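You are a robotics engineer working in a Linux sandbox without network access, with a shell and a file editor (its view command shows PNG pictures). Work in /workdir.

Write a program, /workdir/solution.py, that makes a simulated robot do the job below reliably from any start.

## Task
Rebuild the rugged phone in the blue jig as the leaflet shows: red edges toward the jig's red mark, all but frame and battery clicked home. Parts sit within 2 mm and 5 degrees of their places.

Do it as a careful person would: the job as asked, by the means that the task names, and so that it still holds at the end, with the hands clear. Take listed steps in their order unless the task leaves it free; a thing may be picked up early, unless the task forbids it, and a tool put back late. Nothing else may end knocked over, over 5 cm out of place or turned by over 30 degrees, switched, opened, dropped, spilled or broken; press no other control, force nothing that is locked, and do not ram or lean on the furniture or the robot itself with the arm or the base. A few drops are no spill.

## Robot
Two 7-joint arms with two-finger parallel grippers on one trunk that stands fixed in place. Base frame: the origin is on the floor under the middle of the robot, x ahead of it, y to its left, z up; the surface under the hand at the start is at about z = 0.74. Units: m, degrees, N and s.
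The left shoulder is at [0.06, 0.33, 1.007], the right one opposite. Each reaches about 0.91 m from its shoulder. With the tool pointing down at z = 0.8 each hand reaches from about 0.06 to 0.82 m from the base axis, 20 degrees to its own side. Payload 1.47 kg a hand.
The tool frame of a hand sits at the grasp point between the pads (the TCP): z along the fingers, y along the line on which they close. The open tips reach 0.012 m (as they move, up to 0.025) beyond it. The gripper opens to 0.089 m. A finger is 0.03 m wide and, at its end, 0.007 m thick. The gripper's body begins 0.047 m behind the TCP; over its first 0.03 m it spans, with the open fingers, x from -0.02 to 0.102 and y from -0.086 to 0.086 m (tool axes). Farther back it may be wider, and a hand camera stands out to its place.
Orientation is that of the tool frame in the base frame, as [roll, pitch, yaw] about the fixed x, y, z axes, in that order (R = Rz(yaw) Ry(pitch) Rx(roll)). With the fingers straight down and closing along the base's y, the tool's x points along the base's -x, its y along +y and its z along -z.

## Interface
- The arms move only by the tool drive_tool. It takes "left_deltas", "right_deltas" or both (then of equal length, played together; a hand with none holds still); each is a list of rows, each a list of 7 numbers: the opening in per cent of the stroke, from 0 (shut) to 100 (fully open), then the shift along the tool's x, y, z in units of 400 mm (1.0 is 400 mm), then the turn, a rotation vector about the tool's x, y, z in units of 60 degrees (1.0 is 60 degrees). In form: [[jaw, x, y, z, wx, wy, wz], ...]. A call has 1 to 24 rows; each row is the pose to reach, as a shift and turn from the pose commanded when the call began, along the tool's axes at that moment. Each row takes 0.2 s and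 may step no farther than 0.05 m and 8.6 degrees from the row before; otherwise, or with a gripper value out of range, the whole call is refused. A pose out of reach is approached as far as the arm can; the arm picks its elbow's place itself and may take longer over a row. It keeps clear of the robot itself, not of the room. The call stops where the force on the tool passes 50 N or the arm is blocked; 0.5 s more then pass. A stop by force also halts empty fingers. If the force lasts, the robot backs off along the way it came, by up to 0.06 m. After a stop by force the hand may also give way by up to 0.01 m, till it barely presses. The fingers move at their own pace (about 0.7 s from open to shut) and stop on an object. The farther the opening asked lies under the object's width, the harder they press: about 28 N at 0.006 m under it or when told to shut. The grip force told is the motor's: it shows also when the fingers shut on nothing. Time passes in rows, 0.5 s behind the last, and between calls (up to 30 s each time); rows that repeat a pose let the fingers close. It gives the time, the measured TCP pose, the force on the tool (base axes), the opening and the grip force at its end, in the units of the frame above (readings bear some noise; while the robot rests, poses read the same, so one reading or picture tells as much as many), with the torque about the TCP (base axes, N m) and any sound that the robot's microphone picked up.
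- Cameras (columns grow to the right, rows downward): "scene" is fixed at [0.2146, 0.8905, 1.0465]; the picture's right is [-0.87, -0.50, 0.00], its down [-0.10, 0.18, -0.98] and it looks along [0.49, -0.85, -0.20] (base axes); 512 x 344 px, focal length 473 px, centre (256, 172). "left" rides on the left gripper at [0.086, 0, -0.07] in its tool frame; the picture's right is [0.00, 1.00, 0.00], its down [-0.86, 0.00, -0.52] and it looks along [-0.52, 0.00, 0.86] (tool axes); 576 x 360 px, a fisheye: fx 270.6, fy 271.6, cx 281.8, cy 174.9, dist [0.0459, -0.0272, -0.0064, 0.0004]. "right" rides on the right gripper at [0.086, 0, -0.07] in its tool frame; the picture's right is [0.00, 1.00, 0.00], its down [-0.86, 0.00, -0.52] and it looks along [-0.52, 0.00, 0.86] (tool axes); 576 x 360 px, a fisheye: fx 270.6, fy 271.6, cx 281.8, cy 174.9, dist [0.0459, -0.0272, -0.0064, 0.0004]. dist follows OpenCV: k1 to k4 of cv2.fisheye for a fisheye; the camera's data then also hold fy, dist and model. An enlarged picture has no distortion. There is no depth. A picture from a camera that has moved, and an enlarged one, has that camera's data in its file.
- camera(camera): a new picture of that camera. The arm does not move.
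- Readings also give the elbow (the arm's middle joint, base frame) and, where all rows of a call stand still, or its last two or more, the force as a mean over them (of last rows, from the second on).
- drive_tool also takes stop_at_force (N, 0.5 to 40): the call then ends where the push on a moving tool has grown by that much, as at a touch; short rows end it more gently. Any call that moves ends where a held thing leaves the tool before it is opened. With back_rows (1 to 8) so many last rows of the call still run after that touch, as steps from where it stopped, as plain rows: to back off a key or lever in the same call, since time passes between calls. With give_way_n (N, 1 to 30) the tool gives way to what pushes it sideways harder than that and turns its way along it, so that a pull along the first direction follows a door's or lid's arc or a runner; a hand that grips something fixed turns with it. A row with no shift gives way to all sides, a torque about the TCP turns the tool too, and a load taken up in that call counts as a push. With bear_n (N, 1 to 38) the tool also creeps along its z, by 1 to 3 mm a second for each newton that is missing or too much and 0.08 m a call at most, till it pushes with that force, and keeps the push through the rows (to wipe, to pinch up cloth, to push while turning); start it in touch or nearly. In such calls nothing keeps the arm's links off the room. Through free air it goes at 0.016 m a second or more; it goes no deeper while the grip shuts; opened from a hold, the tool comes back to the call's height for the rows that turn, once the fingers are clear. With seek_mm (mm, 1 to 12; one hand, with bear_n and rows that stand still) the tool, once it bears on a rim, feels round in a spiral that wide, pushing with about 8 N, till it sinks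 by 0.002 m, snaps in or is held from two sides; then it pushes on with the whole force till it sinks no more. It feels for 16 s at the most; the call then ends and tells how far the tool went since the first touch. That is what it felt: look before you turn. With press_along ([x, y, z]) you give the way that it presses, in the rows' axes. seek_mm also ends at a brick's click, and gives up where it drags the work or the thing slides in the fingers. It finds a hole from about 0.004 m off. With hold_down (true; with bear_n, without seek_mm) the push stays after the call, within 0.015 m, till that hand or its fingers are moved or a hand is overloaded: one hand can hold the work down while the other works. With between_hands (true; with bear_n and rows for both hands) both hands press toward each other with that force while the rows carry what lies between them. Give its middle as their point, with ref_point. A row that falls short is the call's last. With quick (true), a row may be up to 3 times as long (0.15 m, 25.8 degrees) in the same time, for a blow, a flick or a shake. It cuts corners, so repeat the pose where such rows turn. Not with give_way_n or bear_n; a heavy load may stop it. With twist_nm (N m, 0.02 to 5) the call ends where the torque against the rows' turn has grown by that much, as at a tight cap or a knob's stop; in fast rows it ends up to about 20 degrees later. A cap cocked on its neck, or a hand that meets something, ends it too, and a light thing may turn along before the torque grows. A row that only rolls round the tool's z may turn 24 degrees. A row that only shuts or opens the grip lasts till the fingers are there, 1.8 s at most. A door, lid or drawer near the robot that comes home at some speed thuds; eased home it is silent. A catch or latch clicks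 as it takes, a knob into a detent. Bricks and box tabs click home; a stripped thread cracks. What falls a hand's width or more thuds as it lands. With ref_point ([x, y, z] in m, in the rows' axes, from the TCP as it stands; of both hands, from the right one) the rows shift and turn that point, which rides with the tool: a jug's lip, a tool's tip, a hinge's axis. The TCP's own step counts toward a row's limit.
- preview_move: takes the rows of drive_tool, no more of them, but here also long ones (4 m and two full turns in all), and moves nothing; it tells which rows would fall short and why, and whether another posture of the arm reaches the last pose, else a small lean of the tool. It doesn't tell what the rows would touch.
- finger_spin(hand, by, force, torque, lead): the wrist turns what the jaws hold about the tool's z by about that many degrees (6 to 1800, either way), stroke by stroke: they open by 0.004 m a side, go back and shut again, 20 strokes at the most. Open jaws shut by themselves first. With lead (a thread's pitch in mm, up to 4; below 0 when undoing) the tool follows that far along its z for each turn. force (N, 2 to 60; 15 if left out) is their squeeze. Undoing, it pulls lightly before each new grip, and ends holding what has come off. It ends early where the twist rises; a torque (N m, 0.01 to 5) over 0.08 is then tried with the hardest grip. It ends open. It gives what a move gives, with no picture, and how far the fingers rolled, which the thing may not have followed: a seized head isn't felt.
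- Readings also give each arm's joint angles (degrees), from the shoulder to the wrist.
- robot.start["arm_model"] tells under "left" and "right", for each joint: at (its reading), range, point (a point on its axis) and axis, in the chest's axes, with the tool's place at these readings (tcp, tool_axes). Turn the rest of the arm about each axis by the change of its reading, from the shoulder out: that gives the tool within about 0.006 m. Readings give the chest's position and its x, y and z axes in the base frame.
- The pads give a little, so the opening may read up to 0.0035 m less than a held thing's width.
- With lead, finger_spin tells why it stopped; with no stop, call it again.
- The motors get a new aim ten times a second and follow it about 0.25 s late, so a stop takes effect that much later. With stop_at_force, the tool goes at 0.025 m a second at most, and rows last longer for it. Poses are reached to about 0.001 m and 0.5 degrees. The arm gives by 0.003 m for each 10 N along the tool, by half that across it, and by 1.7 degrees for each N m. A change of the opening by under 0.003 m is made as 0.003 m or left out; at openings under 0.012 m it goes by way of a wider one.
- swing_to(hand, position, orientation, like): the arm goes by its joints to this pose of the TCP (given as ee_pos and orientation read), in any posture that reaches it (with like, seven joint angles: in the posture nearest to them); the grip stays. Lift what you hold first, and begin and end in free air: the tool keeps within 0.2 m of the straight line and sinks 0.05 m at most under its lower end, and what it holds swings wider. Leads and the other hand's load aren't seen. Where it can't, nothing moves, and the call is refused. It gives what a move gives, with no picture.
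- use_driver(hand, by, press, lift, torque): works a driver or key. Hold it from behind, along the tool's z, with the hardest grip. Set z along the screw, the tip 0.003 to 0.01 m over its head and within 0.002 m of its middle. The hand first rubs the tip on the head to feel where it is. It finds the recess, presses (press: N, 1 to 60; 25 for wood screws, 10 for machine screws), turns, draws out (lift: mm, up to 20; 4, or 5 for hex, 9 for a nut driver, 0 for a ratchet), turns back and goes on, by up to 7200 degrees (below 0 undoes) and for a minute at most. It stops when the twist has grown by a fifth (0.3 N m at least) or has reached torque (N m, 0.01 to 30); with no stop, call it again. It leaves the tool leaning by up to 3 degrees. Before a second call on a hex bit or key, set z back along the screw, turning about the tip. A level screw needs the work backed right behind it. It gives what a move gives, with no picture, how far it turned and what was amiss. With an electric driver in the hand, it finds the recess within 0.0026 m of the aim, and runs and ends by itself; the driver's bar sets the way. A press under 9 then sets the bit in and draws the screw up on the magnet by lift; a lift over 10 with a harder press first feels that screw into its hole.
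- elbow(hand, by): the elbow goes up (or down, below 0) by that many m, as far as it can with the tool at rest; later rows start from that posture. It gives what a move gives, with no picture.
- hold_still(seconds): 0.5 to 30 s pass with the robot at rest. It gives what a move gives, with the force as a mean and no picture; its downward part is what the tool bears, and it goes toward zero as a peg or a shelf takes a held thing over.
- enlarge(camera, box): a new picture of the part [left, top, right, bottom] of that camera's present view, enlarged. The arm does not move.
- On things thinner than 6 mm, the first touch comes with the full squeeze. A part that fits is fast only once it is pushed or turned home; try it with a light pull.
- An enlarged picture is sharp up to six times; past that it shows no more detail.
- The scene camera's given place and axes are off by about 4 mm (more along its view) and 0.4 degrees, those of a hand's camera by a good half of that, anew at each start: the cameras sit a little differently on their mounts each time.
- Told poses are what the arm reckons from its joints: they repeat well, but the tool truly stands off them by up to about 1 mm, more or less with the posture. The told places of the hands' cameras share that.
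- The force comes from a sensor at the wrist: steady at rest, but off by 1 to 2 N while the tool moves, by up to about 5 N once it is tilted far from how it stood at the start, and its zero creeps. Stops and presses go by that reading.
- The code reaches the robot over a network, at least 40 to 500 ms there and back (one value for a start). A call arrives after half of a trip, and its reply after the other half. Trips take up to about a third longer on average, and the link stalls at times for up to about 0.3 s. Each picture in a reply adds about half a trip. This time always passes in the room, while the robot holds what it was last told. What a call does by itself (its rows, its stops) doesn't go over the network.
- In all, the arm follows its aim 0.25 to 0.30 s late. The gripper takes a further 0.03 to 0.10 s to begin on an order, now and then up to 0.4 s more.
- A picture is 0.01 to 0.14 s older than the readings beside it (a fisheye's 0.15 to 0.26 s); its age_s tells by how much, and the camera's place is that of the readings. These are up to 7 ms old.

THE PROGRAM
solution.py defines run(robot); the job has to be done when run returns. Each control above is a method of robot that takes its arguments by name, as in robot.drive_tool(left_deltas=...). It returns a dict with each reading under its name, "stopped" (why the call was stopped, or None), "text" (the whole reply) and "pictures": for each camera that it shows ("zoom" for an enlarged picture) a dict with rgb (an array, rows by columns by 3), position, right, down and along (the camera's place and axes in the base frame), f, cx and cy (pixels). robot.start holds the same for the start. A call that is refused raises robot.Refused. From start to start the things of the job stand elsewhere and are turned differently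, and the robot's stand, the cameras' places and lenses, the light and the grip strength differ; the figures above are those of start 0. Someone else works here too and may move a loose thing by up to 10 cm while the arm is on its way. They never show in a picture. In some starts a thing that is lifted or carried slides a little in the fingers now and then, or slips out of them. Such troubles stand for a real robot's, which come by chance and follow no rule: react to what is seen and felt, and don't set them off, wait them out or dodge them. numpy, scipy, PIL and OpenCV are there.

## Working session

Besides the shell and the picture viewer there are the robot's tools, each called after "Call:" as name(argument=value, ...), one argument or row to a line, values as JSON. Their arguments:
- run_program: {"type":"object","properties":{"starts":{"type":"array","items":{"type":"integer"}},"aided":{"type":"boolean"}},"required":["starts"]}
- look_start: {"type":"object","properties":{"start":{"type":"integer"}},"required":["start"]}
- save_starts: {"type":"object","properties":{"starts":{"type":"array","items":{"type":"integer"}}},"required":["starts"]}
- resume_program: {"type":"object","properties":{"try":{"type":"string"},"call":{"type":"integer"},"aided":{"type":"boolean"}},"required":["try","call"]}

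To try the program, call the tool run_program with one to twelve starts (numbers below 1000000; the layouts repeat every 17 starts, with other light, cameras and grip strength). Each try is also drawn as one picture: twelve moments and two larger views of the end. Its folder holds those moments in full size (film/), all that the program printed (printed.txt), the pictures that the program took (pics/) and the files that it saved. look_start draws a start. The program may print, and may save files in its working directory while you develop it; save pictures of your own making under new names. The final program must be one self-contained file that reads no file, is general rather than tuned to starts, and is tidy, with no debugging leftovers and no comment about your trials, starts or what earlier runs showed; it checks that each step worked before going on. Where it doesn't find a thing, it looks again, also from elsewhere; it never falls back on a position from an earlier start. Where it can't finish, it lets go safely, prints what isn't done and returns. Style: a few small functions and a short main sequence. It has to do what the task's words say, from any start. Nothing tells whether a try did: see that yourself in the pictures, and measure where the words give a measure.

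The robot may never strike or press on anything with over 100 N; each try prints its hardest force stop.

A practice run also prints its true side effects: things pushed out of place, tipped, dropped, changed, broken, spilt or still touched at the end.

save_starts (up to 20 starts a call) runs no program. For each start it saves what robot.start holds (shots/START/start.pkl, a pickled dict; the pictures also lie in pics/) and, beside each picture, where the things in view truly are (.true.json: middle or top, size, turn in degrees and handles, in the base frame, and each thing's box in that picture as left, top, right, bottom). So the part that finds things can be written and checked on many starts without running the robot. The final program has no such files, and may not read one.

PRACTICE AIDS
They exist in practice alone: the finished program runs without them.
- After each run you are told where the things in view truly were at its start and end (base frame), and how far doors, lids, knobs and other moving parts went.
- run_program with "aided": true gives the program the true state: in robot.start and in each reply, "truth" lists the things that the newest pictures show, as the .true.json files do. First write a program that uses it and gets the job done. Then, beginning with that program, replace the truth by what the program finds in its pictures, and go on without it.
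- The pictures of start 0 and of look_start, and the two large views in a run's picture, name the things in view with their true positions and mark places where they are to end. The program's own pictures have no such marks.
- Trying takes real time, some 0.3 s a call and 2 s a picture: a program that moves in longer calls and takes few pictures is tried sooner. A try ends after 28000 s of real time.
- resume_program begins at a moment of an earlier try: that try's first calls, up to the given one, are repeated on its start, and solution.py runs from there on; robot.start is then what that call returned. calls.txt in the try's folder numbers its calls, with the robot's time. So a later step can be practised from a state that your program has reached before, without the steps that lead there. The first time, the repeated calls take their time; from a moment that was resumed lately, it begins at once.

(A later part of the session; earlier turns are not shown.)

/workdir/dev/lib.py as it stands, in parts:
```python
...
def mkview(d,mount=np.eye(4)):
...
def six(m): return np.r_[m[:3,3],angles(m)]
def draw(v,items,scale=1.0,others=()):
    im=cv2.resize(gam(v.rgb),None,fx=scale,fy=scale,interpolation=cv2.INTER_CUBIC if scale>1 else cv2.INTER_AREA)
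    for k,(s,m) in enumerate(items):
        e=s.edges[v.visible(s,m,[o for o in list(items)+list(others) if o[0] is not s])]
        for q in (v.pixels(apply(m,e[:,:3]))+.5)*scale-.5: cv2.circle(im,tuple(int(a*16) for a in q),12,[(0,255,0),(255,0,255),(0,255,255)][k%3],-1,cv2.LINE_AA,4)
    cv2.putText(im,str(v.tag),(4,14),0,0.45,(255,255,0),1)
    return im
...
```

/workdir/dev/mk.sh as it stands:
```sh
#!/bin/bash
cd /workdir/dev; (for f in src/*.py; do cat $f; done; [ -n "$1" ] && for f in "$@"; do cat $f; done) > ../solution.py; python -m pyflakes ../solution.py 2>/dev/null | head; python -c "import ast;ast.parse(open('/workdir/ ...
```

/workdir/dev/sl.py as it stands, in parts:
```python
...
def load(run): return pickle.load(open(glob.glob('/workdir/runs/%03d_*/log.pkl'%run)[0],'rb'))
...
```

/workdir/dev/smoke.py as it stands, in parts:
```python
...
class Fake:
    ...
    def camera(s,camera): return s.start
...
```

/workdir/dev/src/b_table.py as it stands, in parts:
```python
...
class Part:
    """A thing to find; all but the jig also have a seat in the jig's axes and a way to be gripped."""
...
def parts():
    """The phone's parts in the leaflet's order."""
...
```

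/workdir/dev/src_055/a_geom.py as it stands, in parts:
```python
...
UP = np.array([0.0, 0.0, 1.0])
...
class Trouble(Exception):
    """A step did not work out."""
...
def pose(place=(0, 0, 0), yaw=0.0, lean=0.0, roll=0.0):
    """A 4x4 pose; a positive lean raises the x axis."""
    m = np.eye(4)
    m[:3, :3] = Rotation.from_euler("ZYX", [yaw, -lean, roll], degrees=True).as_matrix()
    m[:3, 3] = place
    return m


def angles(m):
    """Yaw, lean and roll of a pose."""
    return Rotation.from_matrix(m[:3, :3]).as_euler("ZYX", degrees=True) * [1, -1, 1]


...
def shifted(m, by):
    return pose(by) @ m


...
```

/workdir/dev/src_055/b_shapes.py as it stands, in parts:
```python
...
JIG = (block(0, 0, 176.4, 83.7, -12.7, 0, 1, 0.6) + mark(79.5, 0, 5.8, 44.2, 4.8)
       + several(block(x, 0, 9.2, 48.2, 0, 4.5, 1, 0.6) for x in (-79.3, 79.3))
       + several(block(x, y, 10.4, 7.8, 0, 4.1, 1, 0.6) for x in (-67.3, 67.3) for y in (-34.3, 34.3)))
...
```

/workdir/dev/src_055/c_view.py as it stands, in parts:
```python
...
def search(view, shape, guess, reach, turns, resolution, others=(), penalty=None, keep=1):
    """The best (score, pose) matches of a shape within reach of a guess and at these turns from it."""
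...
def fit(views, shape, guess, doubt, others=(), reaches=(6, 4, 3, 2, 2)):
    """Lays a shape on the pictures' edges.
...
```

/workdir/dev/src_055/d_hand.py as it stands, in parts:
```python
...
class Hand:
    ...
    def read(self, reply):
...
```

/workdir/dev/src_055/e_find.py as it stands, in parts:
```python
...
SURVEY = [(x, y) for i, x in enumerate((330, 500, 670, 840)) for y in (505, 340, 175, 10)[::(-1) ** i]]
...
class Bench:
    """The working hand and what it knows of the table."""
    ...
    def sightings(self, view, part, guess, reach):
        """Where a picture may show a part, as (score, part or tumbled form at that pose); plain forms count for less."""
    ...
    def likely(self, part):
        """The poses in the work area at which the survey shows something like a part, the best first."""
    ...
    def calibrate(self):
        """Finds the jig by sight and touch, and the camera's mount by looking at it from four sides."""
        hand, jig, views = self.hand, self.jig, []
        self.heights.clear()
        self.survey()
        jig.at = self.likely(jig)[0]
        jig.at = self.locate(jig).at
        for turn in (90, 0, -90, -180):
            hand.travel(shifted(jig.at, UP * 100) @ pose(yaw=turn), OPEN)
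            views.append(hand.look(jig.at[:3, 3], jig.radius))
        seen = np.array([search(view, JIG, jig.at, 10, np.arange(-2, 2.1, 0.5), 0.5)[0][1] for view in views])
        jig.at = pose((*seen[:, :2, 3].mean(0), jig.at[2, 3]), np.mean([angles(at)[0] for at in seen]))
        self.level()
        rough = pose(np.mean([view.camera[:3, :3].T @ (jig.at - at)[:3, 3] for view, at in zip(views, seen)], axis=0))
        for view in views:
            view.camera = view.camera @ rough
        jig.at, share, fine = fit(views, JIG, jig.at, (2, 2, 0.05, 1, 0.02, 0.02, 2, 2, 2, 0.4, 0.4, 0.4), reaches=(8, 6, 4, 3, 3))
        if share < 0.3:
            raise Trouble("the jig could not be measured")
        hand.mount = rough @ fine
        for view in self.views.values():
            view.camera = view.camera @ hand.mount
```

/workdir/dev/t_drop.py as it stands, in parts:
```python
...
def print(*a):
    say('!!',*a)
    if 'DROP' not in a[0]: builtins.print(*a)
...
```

View /tmp/a.png

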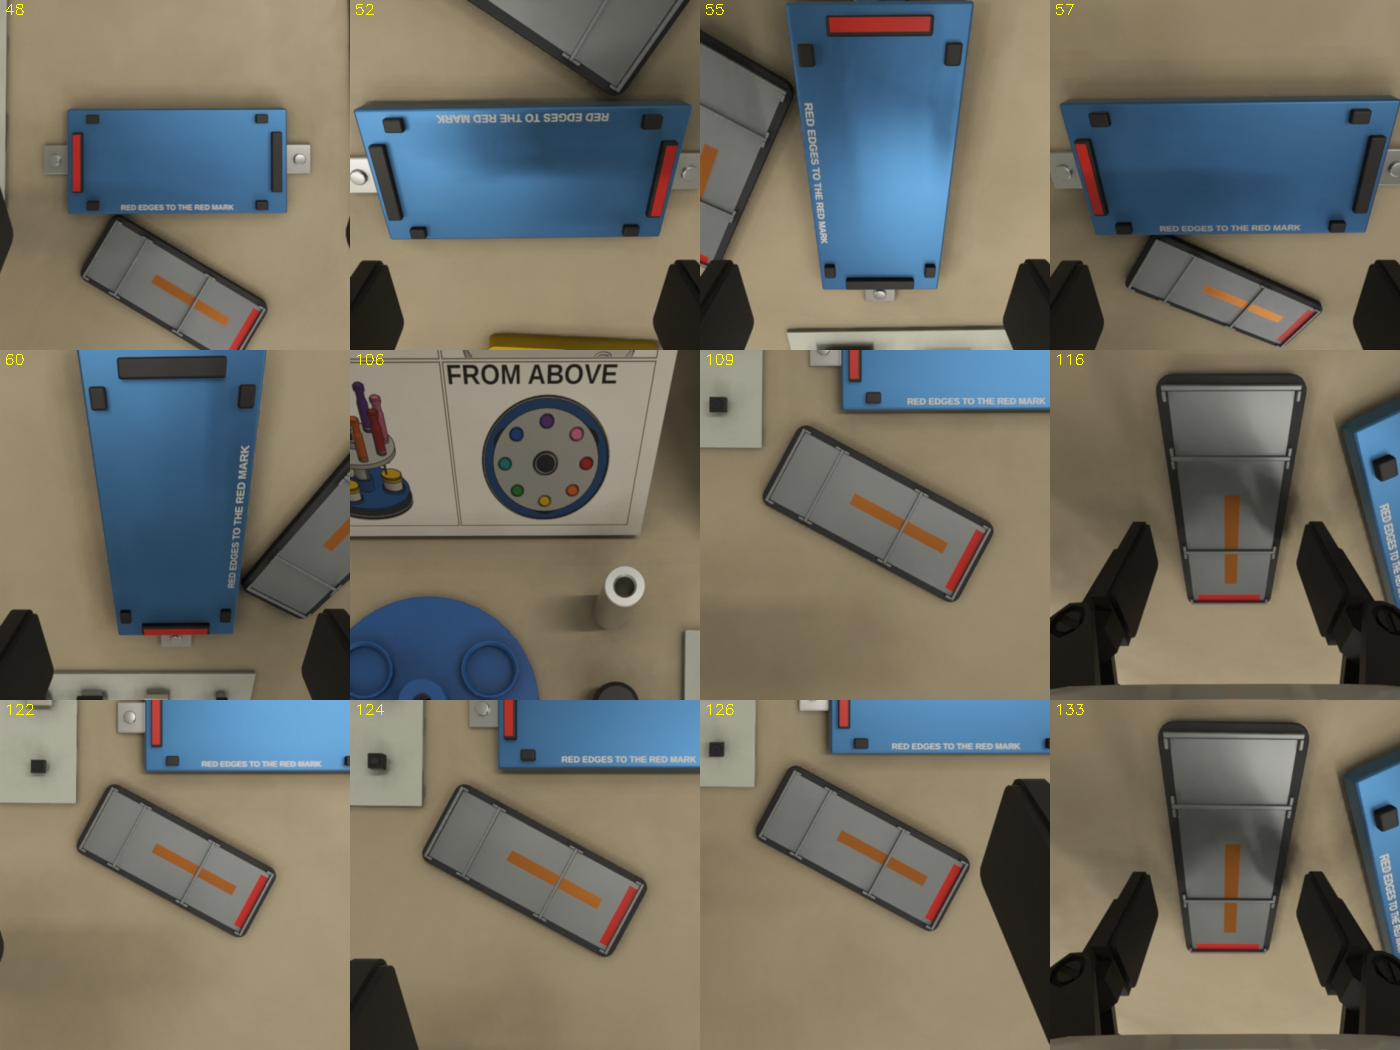

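```bash
cd /workdir/dev; cat > rp.py <<'E'
from lib import *
import sys
def pv(run,n,w=88.7,mount=np.eye(4)):
    f=f'/workdir/runs/{run}/pics/{n:03d}_zoom'
    d=json.load(open(f+'.json')); d['rgb']=cv2.imread(f+'.png')[...,::-1].copy(); d['w']=w; d['tag']=n
    return mkview(d,mount)
def calib(run,ns,jig):
    views=[pv(run,n) for n in ns]
    seen=np.array([search(view,JIG,jig,10,np.arange(-2,2.1,0.5),0.5)[0][1] for view in views])
    for s in seen: print('seen',six(s))
    at=pose((*seen[:,:2,3].mean(0),jig[2,3]),np.mean([angles(a)[0] for a in seen]))
    rough=pose(np.mean([v.camera[:3,:3].T@(at-a)[:3,3] for v,a in zip(views,seen)],axis=0))
    for v in views: v.camera=v.camera@rough
    at,share,fine=fit(views,JIG,at,(2,2,0.05,1,0.02,0.02,2,2,2,0.4,0.4,0.4),reaches=(8,6,4,3,3))
    print('jig',six(at),share,'mount',six(rough@fine))
    return at,rough@fine,views
if __name__=='__main__':
    run='055_start57'
    at,mount,views=calib(run,(52,55,57,60),pose((525,210,752.5),90))
    P=parts(); p=P[0]; print(p.size,p.grip)
    ims=[draw(v,[(JIG,at)],0.6) for v in views]
    for n in (116,133):
        v=pv(run,n,p.size[1]+14,mount); print(six(v.hand),v.rgb.shape)
        for z in (739,740,741):
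            g=pose((v.hand[0,3],v.hand[1,3],z),angles(v.hand)[0]+180)
            s,st=search(v,p.shape,g,8,np.linspace(-6,6,25),0.4)[0]
            a,sh,_=fit([v],p.shape,st,(1,1,0.1,2,0.1,0.1))
            print(n,z,six(a),'%.2f %.2f'%(s,sh))
        ims.append(draw(v,[(p.shape,a)],1))
    cv2.imwrite('/tmp/a.png',np.hstack(ims[-2:])[...,::-1])
E
python rp.py; grep -n "FRAME\|frame" src/b_*.py | head -20
```

```text
seen [525.  213.5 752.5  90.   -0.    0. ]
seen [528.  215.  752.5  90.   -0.    0. ]
seen [527.  212.5 752.5  90.   -0.    0. ]
seen [526.5 205.  752.5  90.   -0.    0. ]
jig [527.09 212.03 752.5   90.02   0.02  -0.  ] 0.5286183011301495 mount [-1.29  3.22  2.93  0.12 -0.18  0.42]
(148, 60, 6) 1
[412.69 272.97 776.54  61.36  -0.09   0.04] (576, 576, 3)
116 739 [ 413.08  265.54  738.97 -118.61    0.      0.01] 0.44 0.44
116 740 [ 413.53  267.14  740.   -118.59    0.01    0.01] 0.38 0.45
116 741 [ 414.43  269.56  741.06 -118.59    0.06    0.  ] 0.43 0.41
[412.37 272.62 776.42  62.25  -0.28   0.04] (576, 576, 3)
133 739 [ 409.75  268.    738.99 -118.3     0.01   -0.  ] 0.42 0.44
133 740 [ 411.8   271.23  739.99 -118.31    0.     -0.01] 0.38 0.42
133 741 [ 412.09  271.13  741.06 -118.29    0.07   -0.  ] 0.44 0.46
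src/b_shapes.py:84:FRAME = (block(0, 0, 148.3, 60.6, 0.4, 5.5, 7, 0.6) + mark(0, 0, 136.5, 50.3, 6) + mark(66, 0, 8.2, 44, 6)
src/b_table.py:49:        Part("screen frame", FRAME, (148, 60, 6), (-5, 0, 2), 360, (0, 0, 0), 1, clicks=False),
```

View /tmp/a.png

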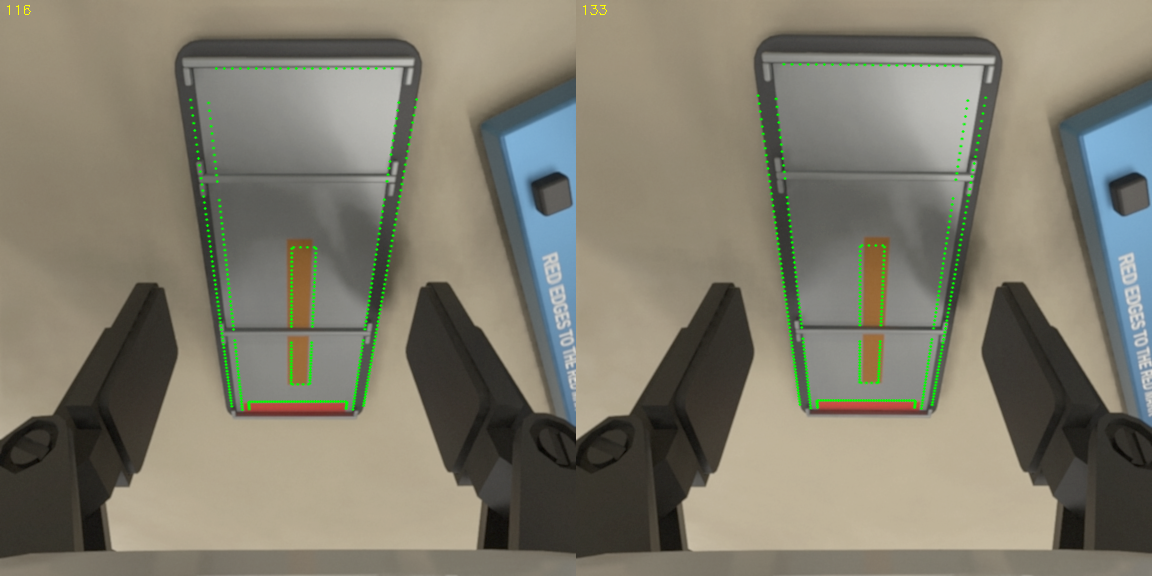

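```bash
cd /workdir/dev; cat > /tmp/r2.py <<'E'
import sys; sys.path.insert(0,'/workdir/dev')
from rp import *
at,mount,views=calib('055_start57',(52,55,57,60),pose((525,210,752.5),90))
for v in views: v.camera=v.camera@np.eye(4)
vs=[pv('055_start57',n,88.7,mount) for n in (52,55,57,60)]
ims=[draw(v,[(JIG,at)],1) for v in vs]
print([i.shape for i in ims])
cv2.imwrite('/tmp/a.png',np.vstack([np.hstack(ims[:2]),np.hstack(ims[2:])])[...,::-1])
for v in vs: print(six(v.hand))
E
python /tmp/r2.py; sed -n 60,100p src/b_shapes.py
```

```text
seen [525.  213.5 752.5  90.   -0.    0. ]
seen [528.  215.  752.5  90.   -0.    0. ]
seen [527.  212.5 752.5  90.   -0.    0. ]
seen [526.5 205.  752.5  90.   -0.    0. ]
jig [527.09 212.03 752.5   90.02   0.02  -0.  ] 0.5286183011301495 mount [-1.29  3.22  2.93  0.12 -0.18  0.42]
[(576, 576, 3), (576, 576, 3), (576, 576, 3), (576, 576, 3)]
[524.86 211.53 853.02 179.19  -0.07   0.13]
[524.41 211.07 852.98  89.48  -0.04   0.18]
[523.92 211.41 853.43  -0.74  -0.08   0.16]
[524.73 211.86 852.96 -90.71  -0.23   0.13]
    return shape


def disc(x, y, diameter, z):
    return mark(x, y, diameter, diameter, z, diameter)


def several(shapes):
    return sum(shapes, NOTHING)


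def shield(width):
    """Its holes count threefold, as they alone tell it from a plain plate."""
    return block(0, 0, 18, width, 0, 4.2) + several(3 * [disc(x, y, 1.2, 4.2) for x in (-5, 0, 5) for y in (-3, 3)])


def camera_module(side, lens):
    return block(0, 0, side + 0.1, side + 0.1, 0, 5.8) + disc(0, 0, side - 2, 6) + disc(0, 0, side - 3.1, 6.8) + disc(0, 0, lens, 6.8)


JIG = (block(0, 0, 176.4, 83.7, -12.7, 0, 1, 0.6) + mark(79.5, 0, 5.8, 44.2, 4.8)
       + several(block(x, 0, 9.2, 48.2, 0, 4.5, 1, 0.6) for x in (-79.3, 79.3))
       + several(block(x, y, 10.4, 7.8, 0, 4.1, 1, 0.6) for x in (-67.3, 67.3) for y in (-34.3, 34.3)))
JIG_LUGS = [(sign * x, y, 0) for sign in (1, -1) for x, y in ((100, 0), (112, 0), (100, 11), (100, -11), (67, 34), (67, -34))]
FRAME = (block(0, 0, 148.3, 60.6, 0.4, 5.5, 7, 0.6) + mark(0, 0, 136.5, 50.3, 6) + mark(66, 0, 8.2, 44, 6)
         + mark(14.8, 1, 70, 8, 6) + several(solid(x, 0, 2.6, 54, 6, 9) for x in (-69.4, -40.5, 18.5, 69.4)))
LOGIC = (block(0, 0, 48.3, 50.2, 2, 3.2) + mark(22.75, 0, 2.8, 50.2, 3.2) + mark(-12, -11, 10, 14, 3.2) + mark(-12, 15, 10, 6, 3.2)
         + socket(13, -14, 14, 14, 3.2) + socket(13, 2.6, 10, 10, 3.2) + socket(13, 17, 13, 8, 3.2)
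         + socket(-12, -11, 18, 20, 3.2) + socket(-12, 15, 18, 12, 3.2))
CHARGER = (block(0, 0, 26.3, 50.2, 2, 3.2) + mark(11.75, 0, 2.8, 50.2, 3.2) + block(-10.8, 4.3, 4.5, 4.5, 3.2, 4.4)
           + socket(0, -11, 16, 22, 3.2) + socket(0, 14, 10, 10, 3.2, True))
BATTERY = block(0, 0, 56.2, 50.3, 0, 9, 1, 0.6) + mark(25.1, 0, 6.2, 49.7, 9, 1)
SHELL = (block(0, 0, 148, 60.1, 0, 13.2, 7) + mark(71.2, 0, 4.6, 44, 13.2) + disc(57, 2.6, 7.5, 13.2) + disc(57, -14, 11.6, 13.2)
         + several(mark(6 * i - 23.4, 0, 2.5, 40, 13.2) for i in range(6))
         + several(mark(-46, y, 14, 11, 13.2) for y in (-7.5, 7.5))
         + socket(-46, 0, 24, 34, 13.2) + socket(57, -6, 20, 36, 13.2) + socket(26, 0, 13, 13, 13.2, True))
EARPIECE = block(0, 0, 13, 8, 0, 5.8) + mark(0, 0, 9, 4, 5.8)
SPEAKER = block(0, 0, 16, 22.1, 0, 6.2, 0.5) + mark(0, 0, 11.2, 16.2, 6.2, 2)
MOTOR = block(0, 0, 10, 10, 0, 5.2, 5, 0.4) + disc(0, 0, 6.8, 5.2)
LENS_COVER = block(0, 0, 20.1, 36.1, 0, 4.1, 2) + several(disc(0, y, d, 4.1) for y in (-8.3, 8.3) for d in (10, 12.5))
SENSOR = block(0, 0, 13.1, 13.1, 0, 4.5, 7, 0.4) + disc(0, 0, 6.4, 4.5)
```

View /tmp/a.png

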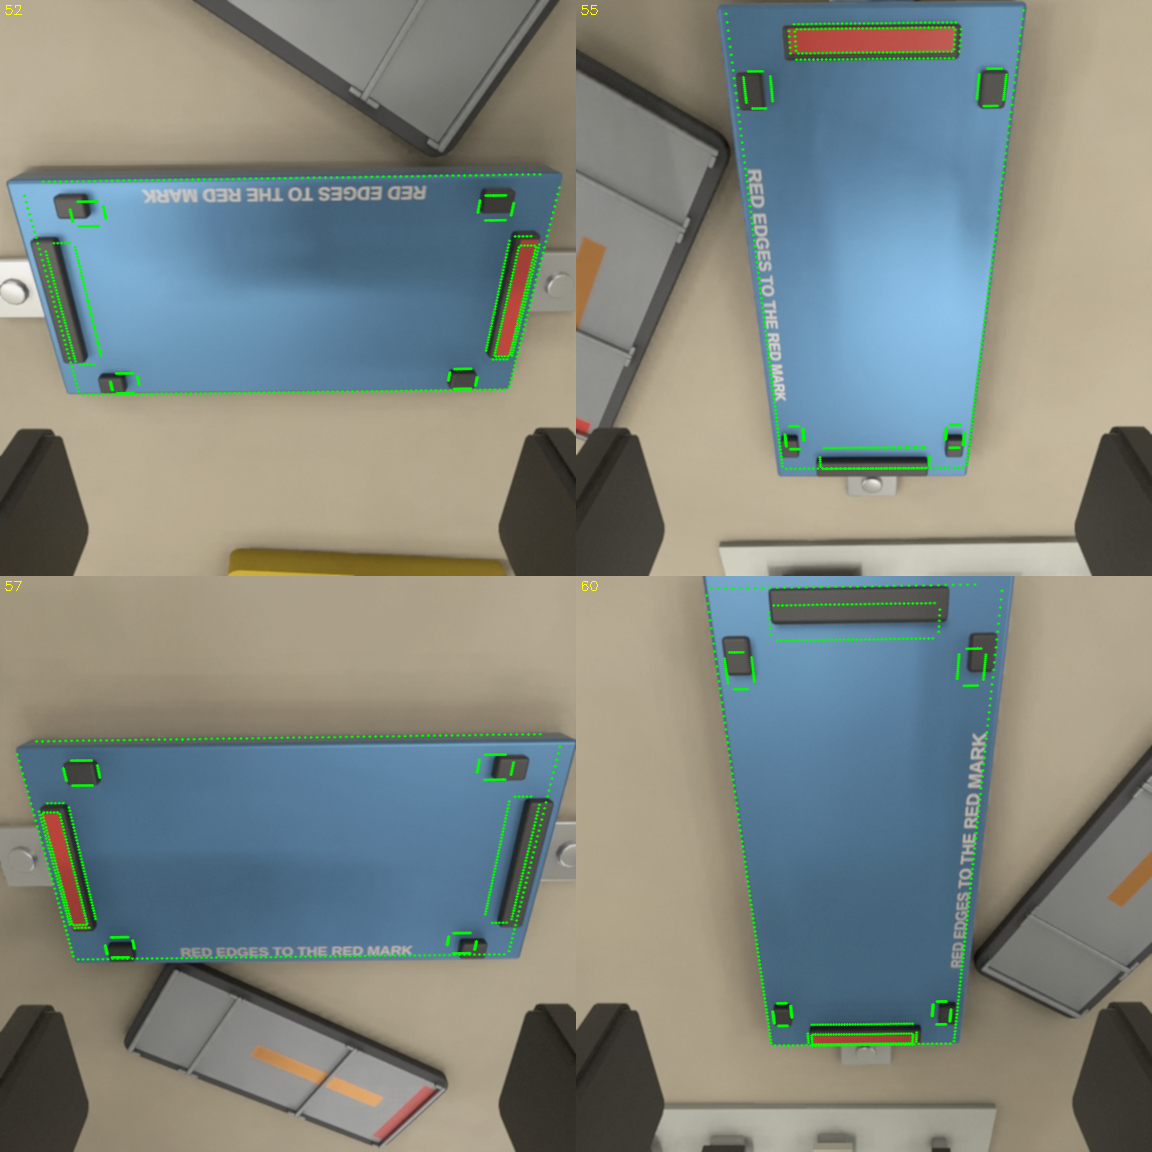

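```bash
cd /workdir; grep -H "^  fit" runs/0[3-5]*/dbg.txt | sed 's/runs\///; s/\/dbg.txt://' | awk '{split($1,a,"_"); if(!(a[2] in s)){s[a[2]]=1; print}}' | cut -c1-140 | tail -50
```

```text
033_start1  fit [575.47 209.7  753.    89.94   0.     0.  ] 0.84 [ 0.2  -0.06  2.51  0.03  0.05  0.02]
033_start12  fit [624.16 210.19 751.8   90.17  -0.02   0.  ] 0.84 [ 1.07 -0.24 -1.47 -0.22  0.27 -0.09]
033_start13  fit [524.96 209.79 752.8   90.12  -0.03   0.  ] 0.85 [-0.61  1.16 -1.91  0.04 -0.15  0.25]
033_start16  fit [524.5  260.38 752.    90.26  -0.02   0.  ] 0.90 [-0.14  0.13  4.36 -0.02 -0.13 -0.01]
033_start6  fit [525.1  211.16 752.    90.1    0.01  -0.  ] 0.89 [ 1.86  0.65 -5.17 -0.43  0.41  0.08]
033_start9  fit [574.39 258.93 751.8   89.88  -0.01   0.  ] 0.88 [ 0.56  0.27 -0.33 -0.03  0.16  0.07]
034_start17  fit [574.92 210.28 752.7   90.2   -0.01   0.  ] 0.87 [ 0.07  0.07 -4.56 -0.08  0.02 -0.04]
034_start19  fit [574.2  209.51 752.3   90.01  -0.01   0.  ] 0.88 [ 0.9  -0.9   2.17 -0.26  0.21 -0.17]
034_start20  fit [525.61 210.23 752.3   89.78  -0.01   0.  ] 0.87 [ 0.22 -0.3  -1.98 -0.06  0.06 -0.06]
034_start21  fit [525.67 209.15 752.6   89.98  -0.01  -0.  ] 0.89 [ 0.07 -0.8   3.39 -0.07  0.01 -0.23]
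034_start22  fit [574.61 259.76 752.4   89.95  -0.02  -0.  ] 0.88 [ 0.01 -0.11 -3.18 -0.16 -0.04 -0.08]
034_start24  fit [525.08 208.86 752.1   90.02  -0.01   0.  ] 0.86 [-0.44 -0.58 -0.69  0.12 -0.13 -0.21]
034_start25  fit [575.39 260.35 752.8   89.86  -0.01  -0.01] 0.85 [-0.14 -0.57  0.29  0.06 -0.07 -0.13]
034_start27  fit [574.78 260.37 752.3   90.08  -0.     0.  ] 0.89 [-0.15 -0.13 -1.33  0.02 -0.05 -0.07]
034_start28  fit [574.17 309.35 752.4   90.32  -0.03   0.  ] 0.85 [ 0.84 -0.3   1.65 -0.21  0.25  0.02]
034_start31  fit [625.62 209.64 752.5   90.09   0.    -0.  ] 0.89 [ 0.81  0.42 -4.62 -0.04  0.21  0.04]
034_start32  fit [573.97 259.97 751.9   89.71  -0.     0.01] 0.87 [ 1.05 -0.19 -1.17 -0.17  0.27 -0.09]
036_start0  fit [574.35 209.62 751.    90.09   0.     0.  ] 0.88 [ 0.67 -0.46 -1.73 -0.25  0.14 -0.17]
036_start10  fit [574.35 259.38 751.    90.18   0.     0.  ] 0.88 [-1.23 -1.5   6.41  0.17 -0.28 -0.13]
036_start3  fit [524.75 210.61 751.    90.23  -0.01  -0.  ] 0.88 [ 0.45 -0.8   0.73 -0.19  0.05 -0.21]
036_start7  fit [525.27 210.05 751.    90.09  -0.03   0.  ] 0.73 [ 0.84  0.31 -1.73 -0.13  0.19  0.02]
039_start4  fit [524.7  209.38 752.4   89.73  -0.02  -0.  ] 0.86 [-0.13 -0.62  1.33  0.05 -0.02 -0.07]
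040_start15  fit [574.78 258.76 751.8   90.    -0.02   0.01] 0.89 [-0.27 -0.09 -2.86  0.07 -0.1  -0.06]
040_start18  fit [573.99 209.82 752.    90.     0.01   0.  ] 0.90 [-0.1  -0.26 -1.45  0.04  0.   -0.13]
040_start2  fit [574.43 210.75 752.1   90.18   0.01  -0.  ] 0.87 [ 0.02 -0.43 -0.98 -0.03  0.01 -0.15]
040_start23  fit [526.51 210.29 753.    89.94   0.01   0.  ] 0.76 [ 0.74  0.79  0.74 -0.03  0.2   0.27]
040_start26  fit [574.49 259.77 751.8   90.19   0.    -0.  ] 0.89 [ 0.93 -0.47  1.02 -0.07  0.24 -0.09]
040_start29  fit [624.78 211.04 752.    89.93   0.01   0.  ] 0.89 [ 0.25 -0.13  5.31 -0.08  0.13 -0.11]
040_start30  fit [525.04 210.67 751.8   89.9   -0.01   0.01] 0.89 [ 0.23 -1.38 -2.38 -0.07  0.08 -0.42]
040_start33  fit [525.53 259.69 752.2   90.15  -0.02  -0.  ] 0.89 [ 0.81 -1.01 -4.17 -0.22  0.16 -0.35]
040_start37  fit [525.58 209.96 752.2   90.25  -0.01   0.  ] 0.89 [ 0.73 -0.07 -2.78 -0.14  0.19 -0.07]
040_start5  fit [576.84 260.73 752.5   90.06  -0.    -0.  ] 0.85 [ 0.29 -0.26 -0.31 -0.02  0.06 -0.09]
044_start34  fit [575.18 209.4  752.4   89.81   0.     0.  ] 0.88 [-0.08 -1.98 -4.73  0.    0.02 -0.67]
049_start35  fit [575.99 210.22 752.5   89.97  -0.01  -0.  ] 0.88 [ 0.46 -0.36 -3.28 -0.08  0.14 -0.17]
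049_start36  fit [574.45 209.22 751.4   90.02   0.02  -0.  ] 0.85 [-0.49  0.59  3.44  0.03 -0.11  0.08]
049_start38  fit [525.09 210.75 752.5   90.09  -0.    -0.  ] 0.88 [-0.06 -1.47 -0.39  0.02 -0.03 -0.44]
049_start39  fit [575.64 259.82 752.3   89.95  -0.     0.  ] 0.89 [-0.28  0.14 -2.91  0.1  -0.09 -0.01]
049_start40  fit [524.53 209.71 752.4   89.77  -0.     0.  ] 0.89 [-0.26 -0.21 -3.02  0.   -0.04 -0.11]
049_start42  fit [575.19 261.01 752.5   90.11  -0.02   0.  ] 0.87 [-0.41 -0.15 -0.87  0.03 -0.1  -0.07]
049_start43  fit [575.19 260.63 752.1   90.11  -0.02   0.  ] 0.89 [ 0.16 -0.86  2.09 -0.17  0.   -0.18]
049_start44  fit [574.79 259.93 752.9   90.07  -0.01   0.  ] 0.88 [ 0.74  0.56 -4.35 -0.05  0.17  0.09]
049_start45  fit [575.2  310.1  752.    89.87  -0.01   0.  ] 0.89 [-0.07 -1.65  1.03  0.02 -0.05 -0.42]
049_start46  fit [624.62 208.87 752.4   89.92  -0.01   0.  ] 0.92 [ 0.52  0.86 -6.2  -0.11 -0.04  0.11]
049_start47  fit [525.03 209.34 752.3   90.15  -0.01  -0.  ] 0.88 [ 1.27 -0.42 -0.01 -0.17  0.32 -0.14]
049_start48  fit [626.84 209.19 754.3   90.04  -0.02  -0.01] 0.83 [-0.26  0.26  5.48  0.04 -0.04  0.33]
053_start14  fit [625.54 208.63 753.    89.97  -0.    -0.  ] 0.88 [ 0.32  0.42 -2.04 -0.12  0.06  0.06]
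053_start8  fit [575.55 259.   752.5   89.84  -0.01   0.  ] 0.88 [ 0.61 -0.44 -0.24 -0.1   0.16 -0.12]
054_start11  fit [574.71 309.66 752.8   89.93   0.    -0.  ] 0.89 [-1.34 -0.48  0.04  0.26 -0.32 -0.13]
```

```bash
cd /workdir/dev; cat > /tmp/r3.py <<'E'
import sys,os,time; sys.path.insert(0,'/workdir/dev')
from rp import *
def calviews(run):
    ns=sorted(int(os.path.basename(f)[:3]) for f in glob.glob(f'/workdir/runs/{run}/pics/0*_zoom.png'))
    out=[]
    for n in ns:
        v=pv(run,n)
        if 845<v.hand[2,3]<862: out.append(n)
        if len(out)==4: return out
def old(views,jig):
    return [search(view,JIG,jig,10,np.arange(-2,2.1,0.5),0.5)[0] for view in views]
def new(views,jig):
    return [max((search(view,JIG,shifted(jig,UP*dz),10,np.arange(-2,2.1,0.5),0.5)[0] for dz in range(-10,11,2)),key=first) for view in views]
def go(run,f):
    ns=calviews(run); views=[pv(run,n) for n in ns]
    jig=pose((*views[1].hand[:2,3],752.5),angles(views[1].hand)[0])
    t=time.time(); r=f(views,jig); seen=np.array([x[1] for x in r])
    at=pose((*seen[:,:2,3].mean(0),jig[2,3]),np.mean([angles(a)[0] for a in seen]))
    rough=pose(np.mean([v.camera[:3,:3].T@(at-a)[:3,3] for v,a in zip(views,seen)],axis=0))
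    for v in views: v.camera=v.camera@rough
    at,share,fine=fit(views,JIG,at,(2,2,0.05,1,0.02,0.02,2,2,2,0.4,0.4,0.4),reaches=(8,6,4,3,3))
    print(run,f.__name__,'%.0fs'%(time.time()-t),np.array([x[0] for x in r]),seen[:,2,3]-752.5,six(at)[:2].round(1),'%.2f'%share,six(rough@fine).round(1),flush=True)
for s in (53,57,49,50,52,54,55,56,59,60,61,62):
    for f in (old,new): go('055_start%d'%s,f)
E
python /tmp/r3.py
```

```text
055_start53 old 1s [0.39 0.37 0.39 0.4 ] [0. 0. 0. 0.] [574.7 209.5] 0.47 [-0.6 -0.1 -6.3  0.2 -0.4 -0.3]
055_start53 new 10s [0.76 0.8  0.76 0.84] [-10. -10. -10. -10.] [574.8 211.1] 0.89 [  1.1   1.  -10.2   0.   -0.1   0. ]
055_start57 old 1s [0.5  0.5  0.52 0.49] [0. 0. 0. 0.] [527.1 212. ] 0.52 [-1.2  3.2  3.1  0.1 -0.2  0.4]
055_start57 new 10s [0.8  0.76 0.85 0.79] [6. 8. 6. 6.] [525.8 209.6] 0.79 [-1.4  2.5  8.7  0.1 -0.2  0.4]
055_start49 old 1s [0.8  0.85 0.81 0.84] [0. 0. 0. 0.] [574.5 259.2] 0.89 [ 1.   0.   0.8  0.   0.1 -0.1]
055_start49 new 10s [0.8  0.85 0.81 0.84] [0. 0. 0. 0.] [574.5 259.2] 0.89 [ 1.   0.   0.8  0.   0.1 -0.1]
055_start50 old 1s [0.6  0.56 0.61 0.52] [0. 0. 0. 0.] [525. 260.] 0.91 [ 0.8  2.1 -2.4  0.  -0.1 -0.1]
055_start50 new 10s [0.81 0.83 0.79 0.86] [-4. -4. -4. -4.] [525. 260.] 0.90 [ 0.8  2.1 -2.4  0.  -0.1 -0.1]
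055_start52 old 1s [0.55 0.55 0.47 0.52] [0. 0. 0. 0.] [575.2 209.8] 0.88 [ 1.1  1.1 -4.3 -0.2  0.2  0. ]
055_start52 new 10s [0.8  0.84 0.78 0.85] [-4. -4. -4. -4.] [575.2 209.8] 0.89 [ 1.1  1.1 -4.3 -0.1  0.2  0. ]
055_start54 old 1s [0.71 0.82 0.79 0.74] [0. 0. 0. 0.] [525.5 209.7] 0.86 [-0.8  1.5  0.1 -0.  -0.  -0.1]
055_start54 new 10s [0.79 0.82 0.79 0.85] [-2.  0.  0. -2.] [525.5 209.7] 0.86 [-0.8  1.6  0.1 -0.  -0.1 -0.1]
055_start55 old 1s [0.8  0.84 0.84 0.84] [0. 0. 0. 0.] [524.5 210.6] 0.87 [ 0.1  1.8  1.5  0.2 -0.  -0.1]
055_start55 new 10s [0.8  0.84 0.84 0.84] [0. 0. 0. 0.] [524.5 210.6] 0.87 [ 0.1  1.8  1.5  0.2 -0.  -0.1]
055_start56 old 1s [0.59 0.56 0.57 0.5 ] [0. 0. 0. 0.] [575.4 259.7] 0.88 [-0.6  1.7  5.1  0.1 -0.1  0. ]
055_start56 new 10s [0.78 0.79 0.85 0.8 ] [4. 4. 4. 4.] [575.4 259.7] 0.88 [-0.7  1.7  5.   0.1 -0.1  0. ]
055_start59 old 1s [0.78 0.82 0.79 0.8 ] [0. 0. 0. 0.] [574.7 260.7] 0.87 [-3.1 -0.2 -0.4  0.4 -0.4 -0.1]
055_start59 new 10s [0.78 0.82 0.79 0.8 ] [0. 0. 0. 0.] [574.7 260.7] 0.87 [-3.1 -0.2 -0.4  0.4 -0.4 -0.1]
055_start60 old 1s [0.74 0.85 0.8  0.87] [0. 0. 0. 0.] [574.9 260.2] 0.89 [-1.4  0.2 -1.3 -0.3  0.2  0.3]
055_start60 new 10s [0.74 0.85 0.8  0.87] [0. 0. 0. 0.] [574.9 260.2] 0.89 [-1.4  0.2 -1.3 -0.3  0.2  0.3]
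055_start61 old 1s [0.76 0.79 0.84 0.77] [0. 0. 0. 0.] [574.9 258.2] 0.88 [ 2.7  1.   0.2 -0.1  0.2 -0.2]
055_start61 new 10s [0.77 0.79 0.84 0.77] [-2.  0.  0.  0.] [574.9 258.2] 0.88 [ 2.7  1.   0.2 -0.1  0.2 -0.2]
055_start62 old 1s [0.47 0.48 0.45 0.48] [0. 0. 0. 0.] [574.5 311. ] 0.91 [ 1.1  0.7 -6.4  0.2 -0.1 -0. ]
055_start62 new 10s [0.8  0.83 0.81 0.87] [-6. -6. -6. -6.] [574.4 311. ] 0.90 [ 1.3  0.8 -6.5  0.2 -0.1  0. ]
```

```bash
cd /workdir/dev; cat ed.py; python - <<'E'
import re
p='/workdir/dev/src/e_find.py'; s=open(p).read()
old='''        seen = np.array([search(view, JIG, jig.at, 10, np.arange(-2, 2.1, 0.5), 0.5)[0][1] for view in views])
'''
new='''        guesses = [shifted(jig.at, UP * rise) for rise in range(-16, 17, 2)]  # the camera may sit off along its view
        seen = np.array([max((search(view, JIG, guess, 16, np.arange(-2, 2.1, 0.5), 0.5)[0] for guess in guesses), key=first)[1]
                         for view in views])
'''
assert old in s; s=s.replace(old,new)
old='''        if share < 0.3:
            raise Trouble("the jig could not be measured")'''
assert old in s; s=s.replace(old,old.replace('0.3','0.55'))
open(p,'w').write(s)
E
cat > /tmp/r4.py <<'E'
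import sys,os,time; sys.path.insert(0,'/workdir/dev')
from rp import *
def nums(run): return sorted(int(os.path.basename(f)[:3]) for f in glob.glob(f'/workdir/runs/{run}/pics/0*_zoom.png'))
def go(run,extra):
    ns=nums(run); M=pose((0,0,extra))
    cal=[n for n in ns if 845<pv(run,n).hand[2,3]<862][:4]
    b=Bench.__new__(Bench); b.jig=Part("jig", JIG, (176, 83, 0), (-8, -29, 26), 360); b.misled=[]; b.decoys=[]
    b.views={tuple(xy):pv(run,n,88.7,M) for xy,n in zip(SURVEY,ns[:16])}
    b.white=np.median([np.median(v.image,axis=(0,1)) for v in b.views.values()],axis=0)
    L=b.likely(b.jig)
    score,seen=max(b.sightings(pv(run,ns[16],88.7,M),b.jig,L[0],30),key=first)
    jig=seen.at
    views=[pv(run,n,88.7,M) for n in cal]; t=time.time()
    guesses=[shifted(jig,UP*r) for r in range(-16,17,2)]
    r=[max((search(v,JIG,g,16,np.arange(-2,2.1,0.5),0.5)[0] for g in guesses),key=first) for v in views]; seen=np.array([x[1] for x in r])
    at=pose((*seen[:,:2,3].mean(0),jig[2,3]),np.mean([angles(a)[0] for a in seen]))
    rough=pose(np.mean([v.camera[:3,:3].T@(at-a)[:3,3] for v,a in zip(views,seen)],axis=0))
    for v in views: v.camera=v.camera@rough
    at,share,fine=fit(views,JIG,at,(2,2,0.05,1,0.02,0.02,2,2,2,0.4,0.4,0.4),reaches=(8,6,4,3,3))
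    print(run,extra,len(L),six(L[0])[:4].round(),'%.2f'%score,six(jig)[:4].round(1),'%.0fs'%(time.time()-t),np.array([x[0] for x in r]),seen[:,2,3]-752.5,six(at)[:2].round(1),'%.2f'%share,six(M@rough@fine).round(1),flush=True)
for s,e in ((53,0),(53,6),(57,0),(57,-7),(62,9),(56,-10)): go('055_start%d'%s,e)
E
python /tmp/r4.py
```

```text
def sub(f,a,b):
    f='/workdir/dev/src/'+f; s=open(f).read(); assert s.count(a)==1,(f,a,s.count(a)); open(f,'w').write(s.replace(a,b))
def between(f,a,b,new):
    f='/workdir/dev/src/'+f; s=open(f).read(); i=s.index(a); j=s.index(b,i) if b else len(s); open(f,'w').write(s[:i]+new+s[j:])
055_start53 0 1 [575. 213. 752.  90.] 0.53 [576.1 213.4 752.5  90.5] 15s [0.77 0.81 0.79 0.83] [-10. -10. -10. -10.] [574.8 211.1] 0.89 [  1.2   1.  -10.2   0.1  -0.    0. ]
055_start53 6 1 [577. 215. 752.  90.] 0.45 [579.2 208.1 752.5  89.5] 14s [0.8  0.84 0.72 0.82] [-14. -14. -14. -14.] [574.8 211.1] 0.89 [  1.2   1.  -10.2   0.1  -0.    0. ]
055_start57 0 1 [527. 210. 752.  90.] 0.62 [524.5 210.8 752.5  89.5] 14s [0.8  0.77 0.84 0.79] [6. 6. 6. 6.] [525.8 209.6] 0.79 [-1.4  2.5  8.7  0.1 -0.2  0.3]
055_start57 -7 1 [525. 208. 752.  90.] 0.48 [523.8 212.4 752.5  89.5] 14s [0.81 0.77 0.87 0.77] [12. 14. 12. 12.] [525.8 209.6] 0.79 [-1.4  2.5  8.7  0.1 -0.2  0.3]
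055_start62 9 1 [575. 309. 752.  91.] 0.45 [578.5 309.3 752.5  90.4] 14s [0.84 0.84 0.75 0.83] [-14. -14. -14. -14.] [574.4 311.1] 0.90 [ 1.2  0.8 -6.5  0.1 -0.1  0. ]
055_start56 -10 2 [579. 259. 752.  91.] 0.49 [573.9 257.  752.5  89.9] 13s [0.83 0.78 0.89 0.84] [12. 12. 12. 12.] [575.4 259.7] 0.88 [-0.6  1.7  5.   0.1 -0.1  0. ]
```

```bash
cd /workdir/dev; cat > /tmp/r5.py <<'E'
import sys,os,time; sys.path.insert(0,'/workdir/dev')
from rp import *
p=parts()[0]; ims=[]
def cal(run,ns):
    views=[pv(run,n) for n in ns]; jig=pose((*views[1].hand[:2,3],752.5),90)
    guesses=[shifted(jig,UP*r) for r in range(-12,13,2)]
    seen=np.array([max((search(v,JIG,g,12,np.arange(-2,2.1,0.5),0.5)[0] for g in guesses),key=first)[1] for v in views])
    at=pose((*seen[:,:2,3].mean(0),jig[2,3]),np.mean([angles(a)[0] for a in seen]))
    rough=pose(np.mean([v.camera[:3,:3].T@(at-a)[:3,3] for v,a in zip(views,seen)],axis=0))
    for v in views: v.camera=v.camera@rough
    at,share,fine=fit(views,JIG,at,(2,2,0.05,1,0.02,0.02,2,2,2,0.4,0.4,0.4),reaches=(8,6,4,3,3))
    for v in views: v.camera=v.camera@fine
    for v in views:
        a,sh,_=fit([v],JIG,at,(1,1,1,0.3,0.3,0.3)); print('  single',six(a),'%.2f'%sh)
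    return at,rough@fine,views
for run,ns,looks in (('055_start57',(52,55,57,60),(116,133)),('055_start53',(92,94,97,99),(115,))):
    at,mount,views=cal(run,ns); print(six(at),six(mount))
    if '57' in run: ims+= [draw(v,[(JIG,at)],1) for v in views[:2]]
    for n in looks:
        v=pv(run,n,74,mount)
        for flip in (0,180):
            g=pose((v.hand[0,3],v.hand[1,3],740),angles(v.hand)[0]+flip)
            s,st=search(v,p.shape,g,10,np.linspace(-6,6,25),0.4)[0]
            a,sh,_=fit([v],p.shape,st,(1,1,0.1,2,0.1,0.1))
            print(run,n,six(a),'%.2f %.2f'%(s,sh))
            if sh>0.6 and n!=133: ims.append(draw(v,[(p.shape,a)],1))
ims=(ims+[ims[0]*0]*4)[:4]
cv2.imwrite('/tmp/a.png',np.vstack([np.hstack(ims[:2]),np.hstack(ims[2:])])[...,::-1])
E
python /tmp/r5.py
```

```text
  single [525.57 209.65 752.53  89.97   0.03   0.01] 0.89
  single [525.96 209.58 753.11  89.96   0.26  -0.07] 0.88
  single [526.08 209.71 752.63  89.95   0.02  -0.23] 0.85
  single [525.79 210.31 752.92  90.04  -0.52  -0.03] 0.98
[525.78 209.62 752.5   89.96   0.01  -0.  ] [-1.43  2.49  8.68  0.11 -0.22  0.35]
055_start57 116 [415.12 274.14 740.16  61.52   0.04  -0.01] 0.56 0.68
055_start57 116 [ 415.08  274.1   740.19 -118.48    0.01    0.01] 0.83 0.89
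055_start57 133 [415.12 274.33 740.12  61.65   0.04  -0.01] 0.58 0.68
055_start57 133 [ 415.1   274.31  740.16 -118.35    0.01    0.01] 0.85 0.89
  single [574.74 211.09 752.59  90.11   0.08  -0.22] 0.92
  single [574.98 211.15 753.17  90.07   0.18  -0.04] 0.88
  single [574.88 211.25 752.5   90.11  -0.08   0.1 ] 0.92
  single [574.77 211.01 752.83  90.14  -0.28   0.03] 0.93
[574.82 211.11 752.5   90.1   -0.01  -0.  ] [  1.16   1.04 -10.21   0.06  -0.04   0.01]
055_start53 115 [685.25 186.48 740.09 100.47  -0.     0.  ] 0.58 0.69
055_start53 115 [686.72 178.52 740.13 -79.54   0.04   0.  ] 0.85 0.88
```

View /tmp/a.png

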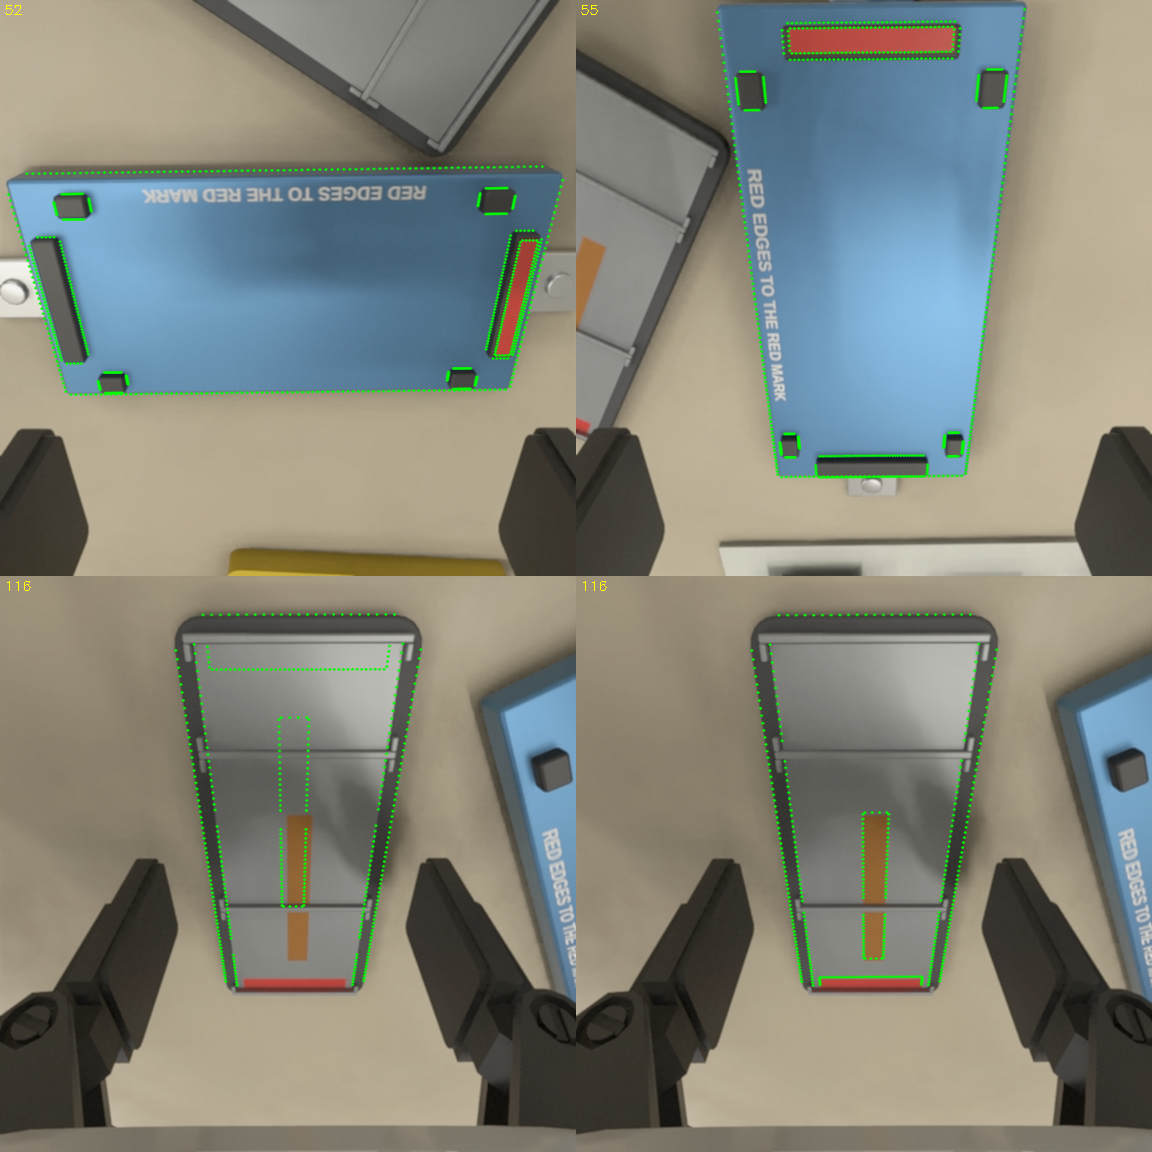

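```bash
cd /workdir/dev; rm -rf src_056; cp -r src src_056; ./mk.sh t_dbg.py
```

```text
(no output)
```

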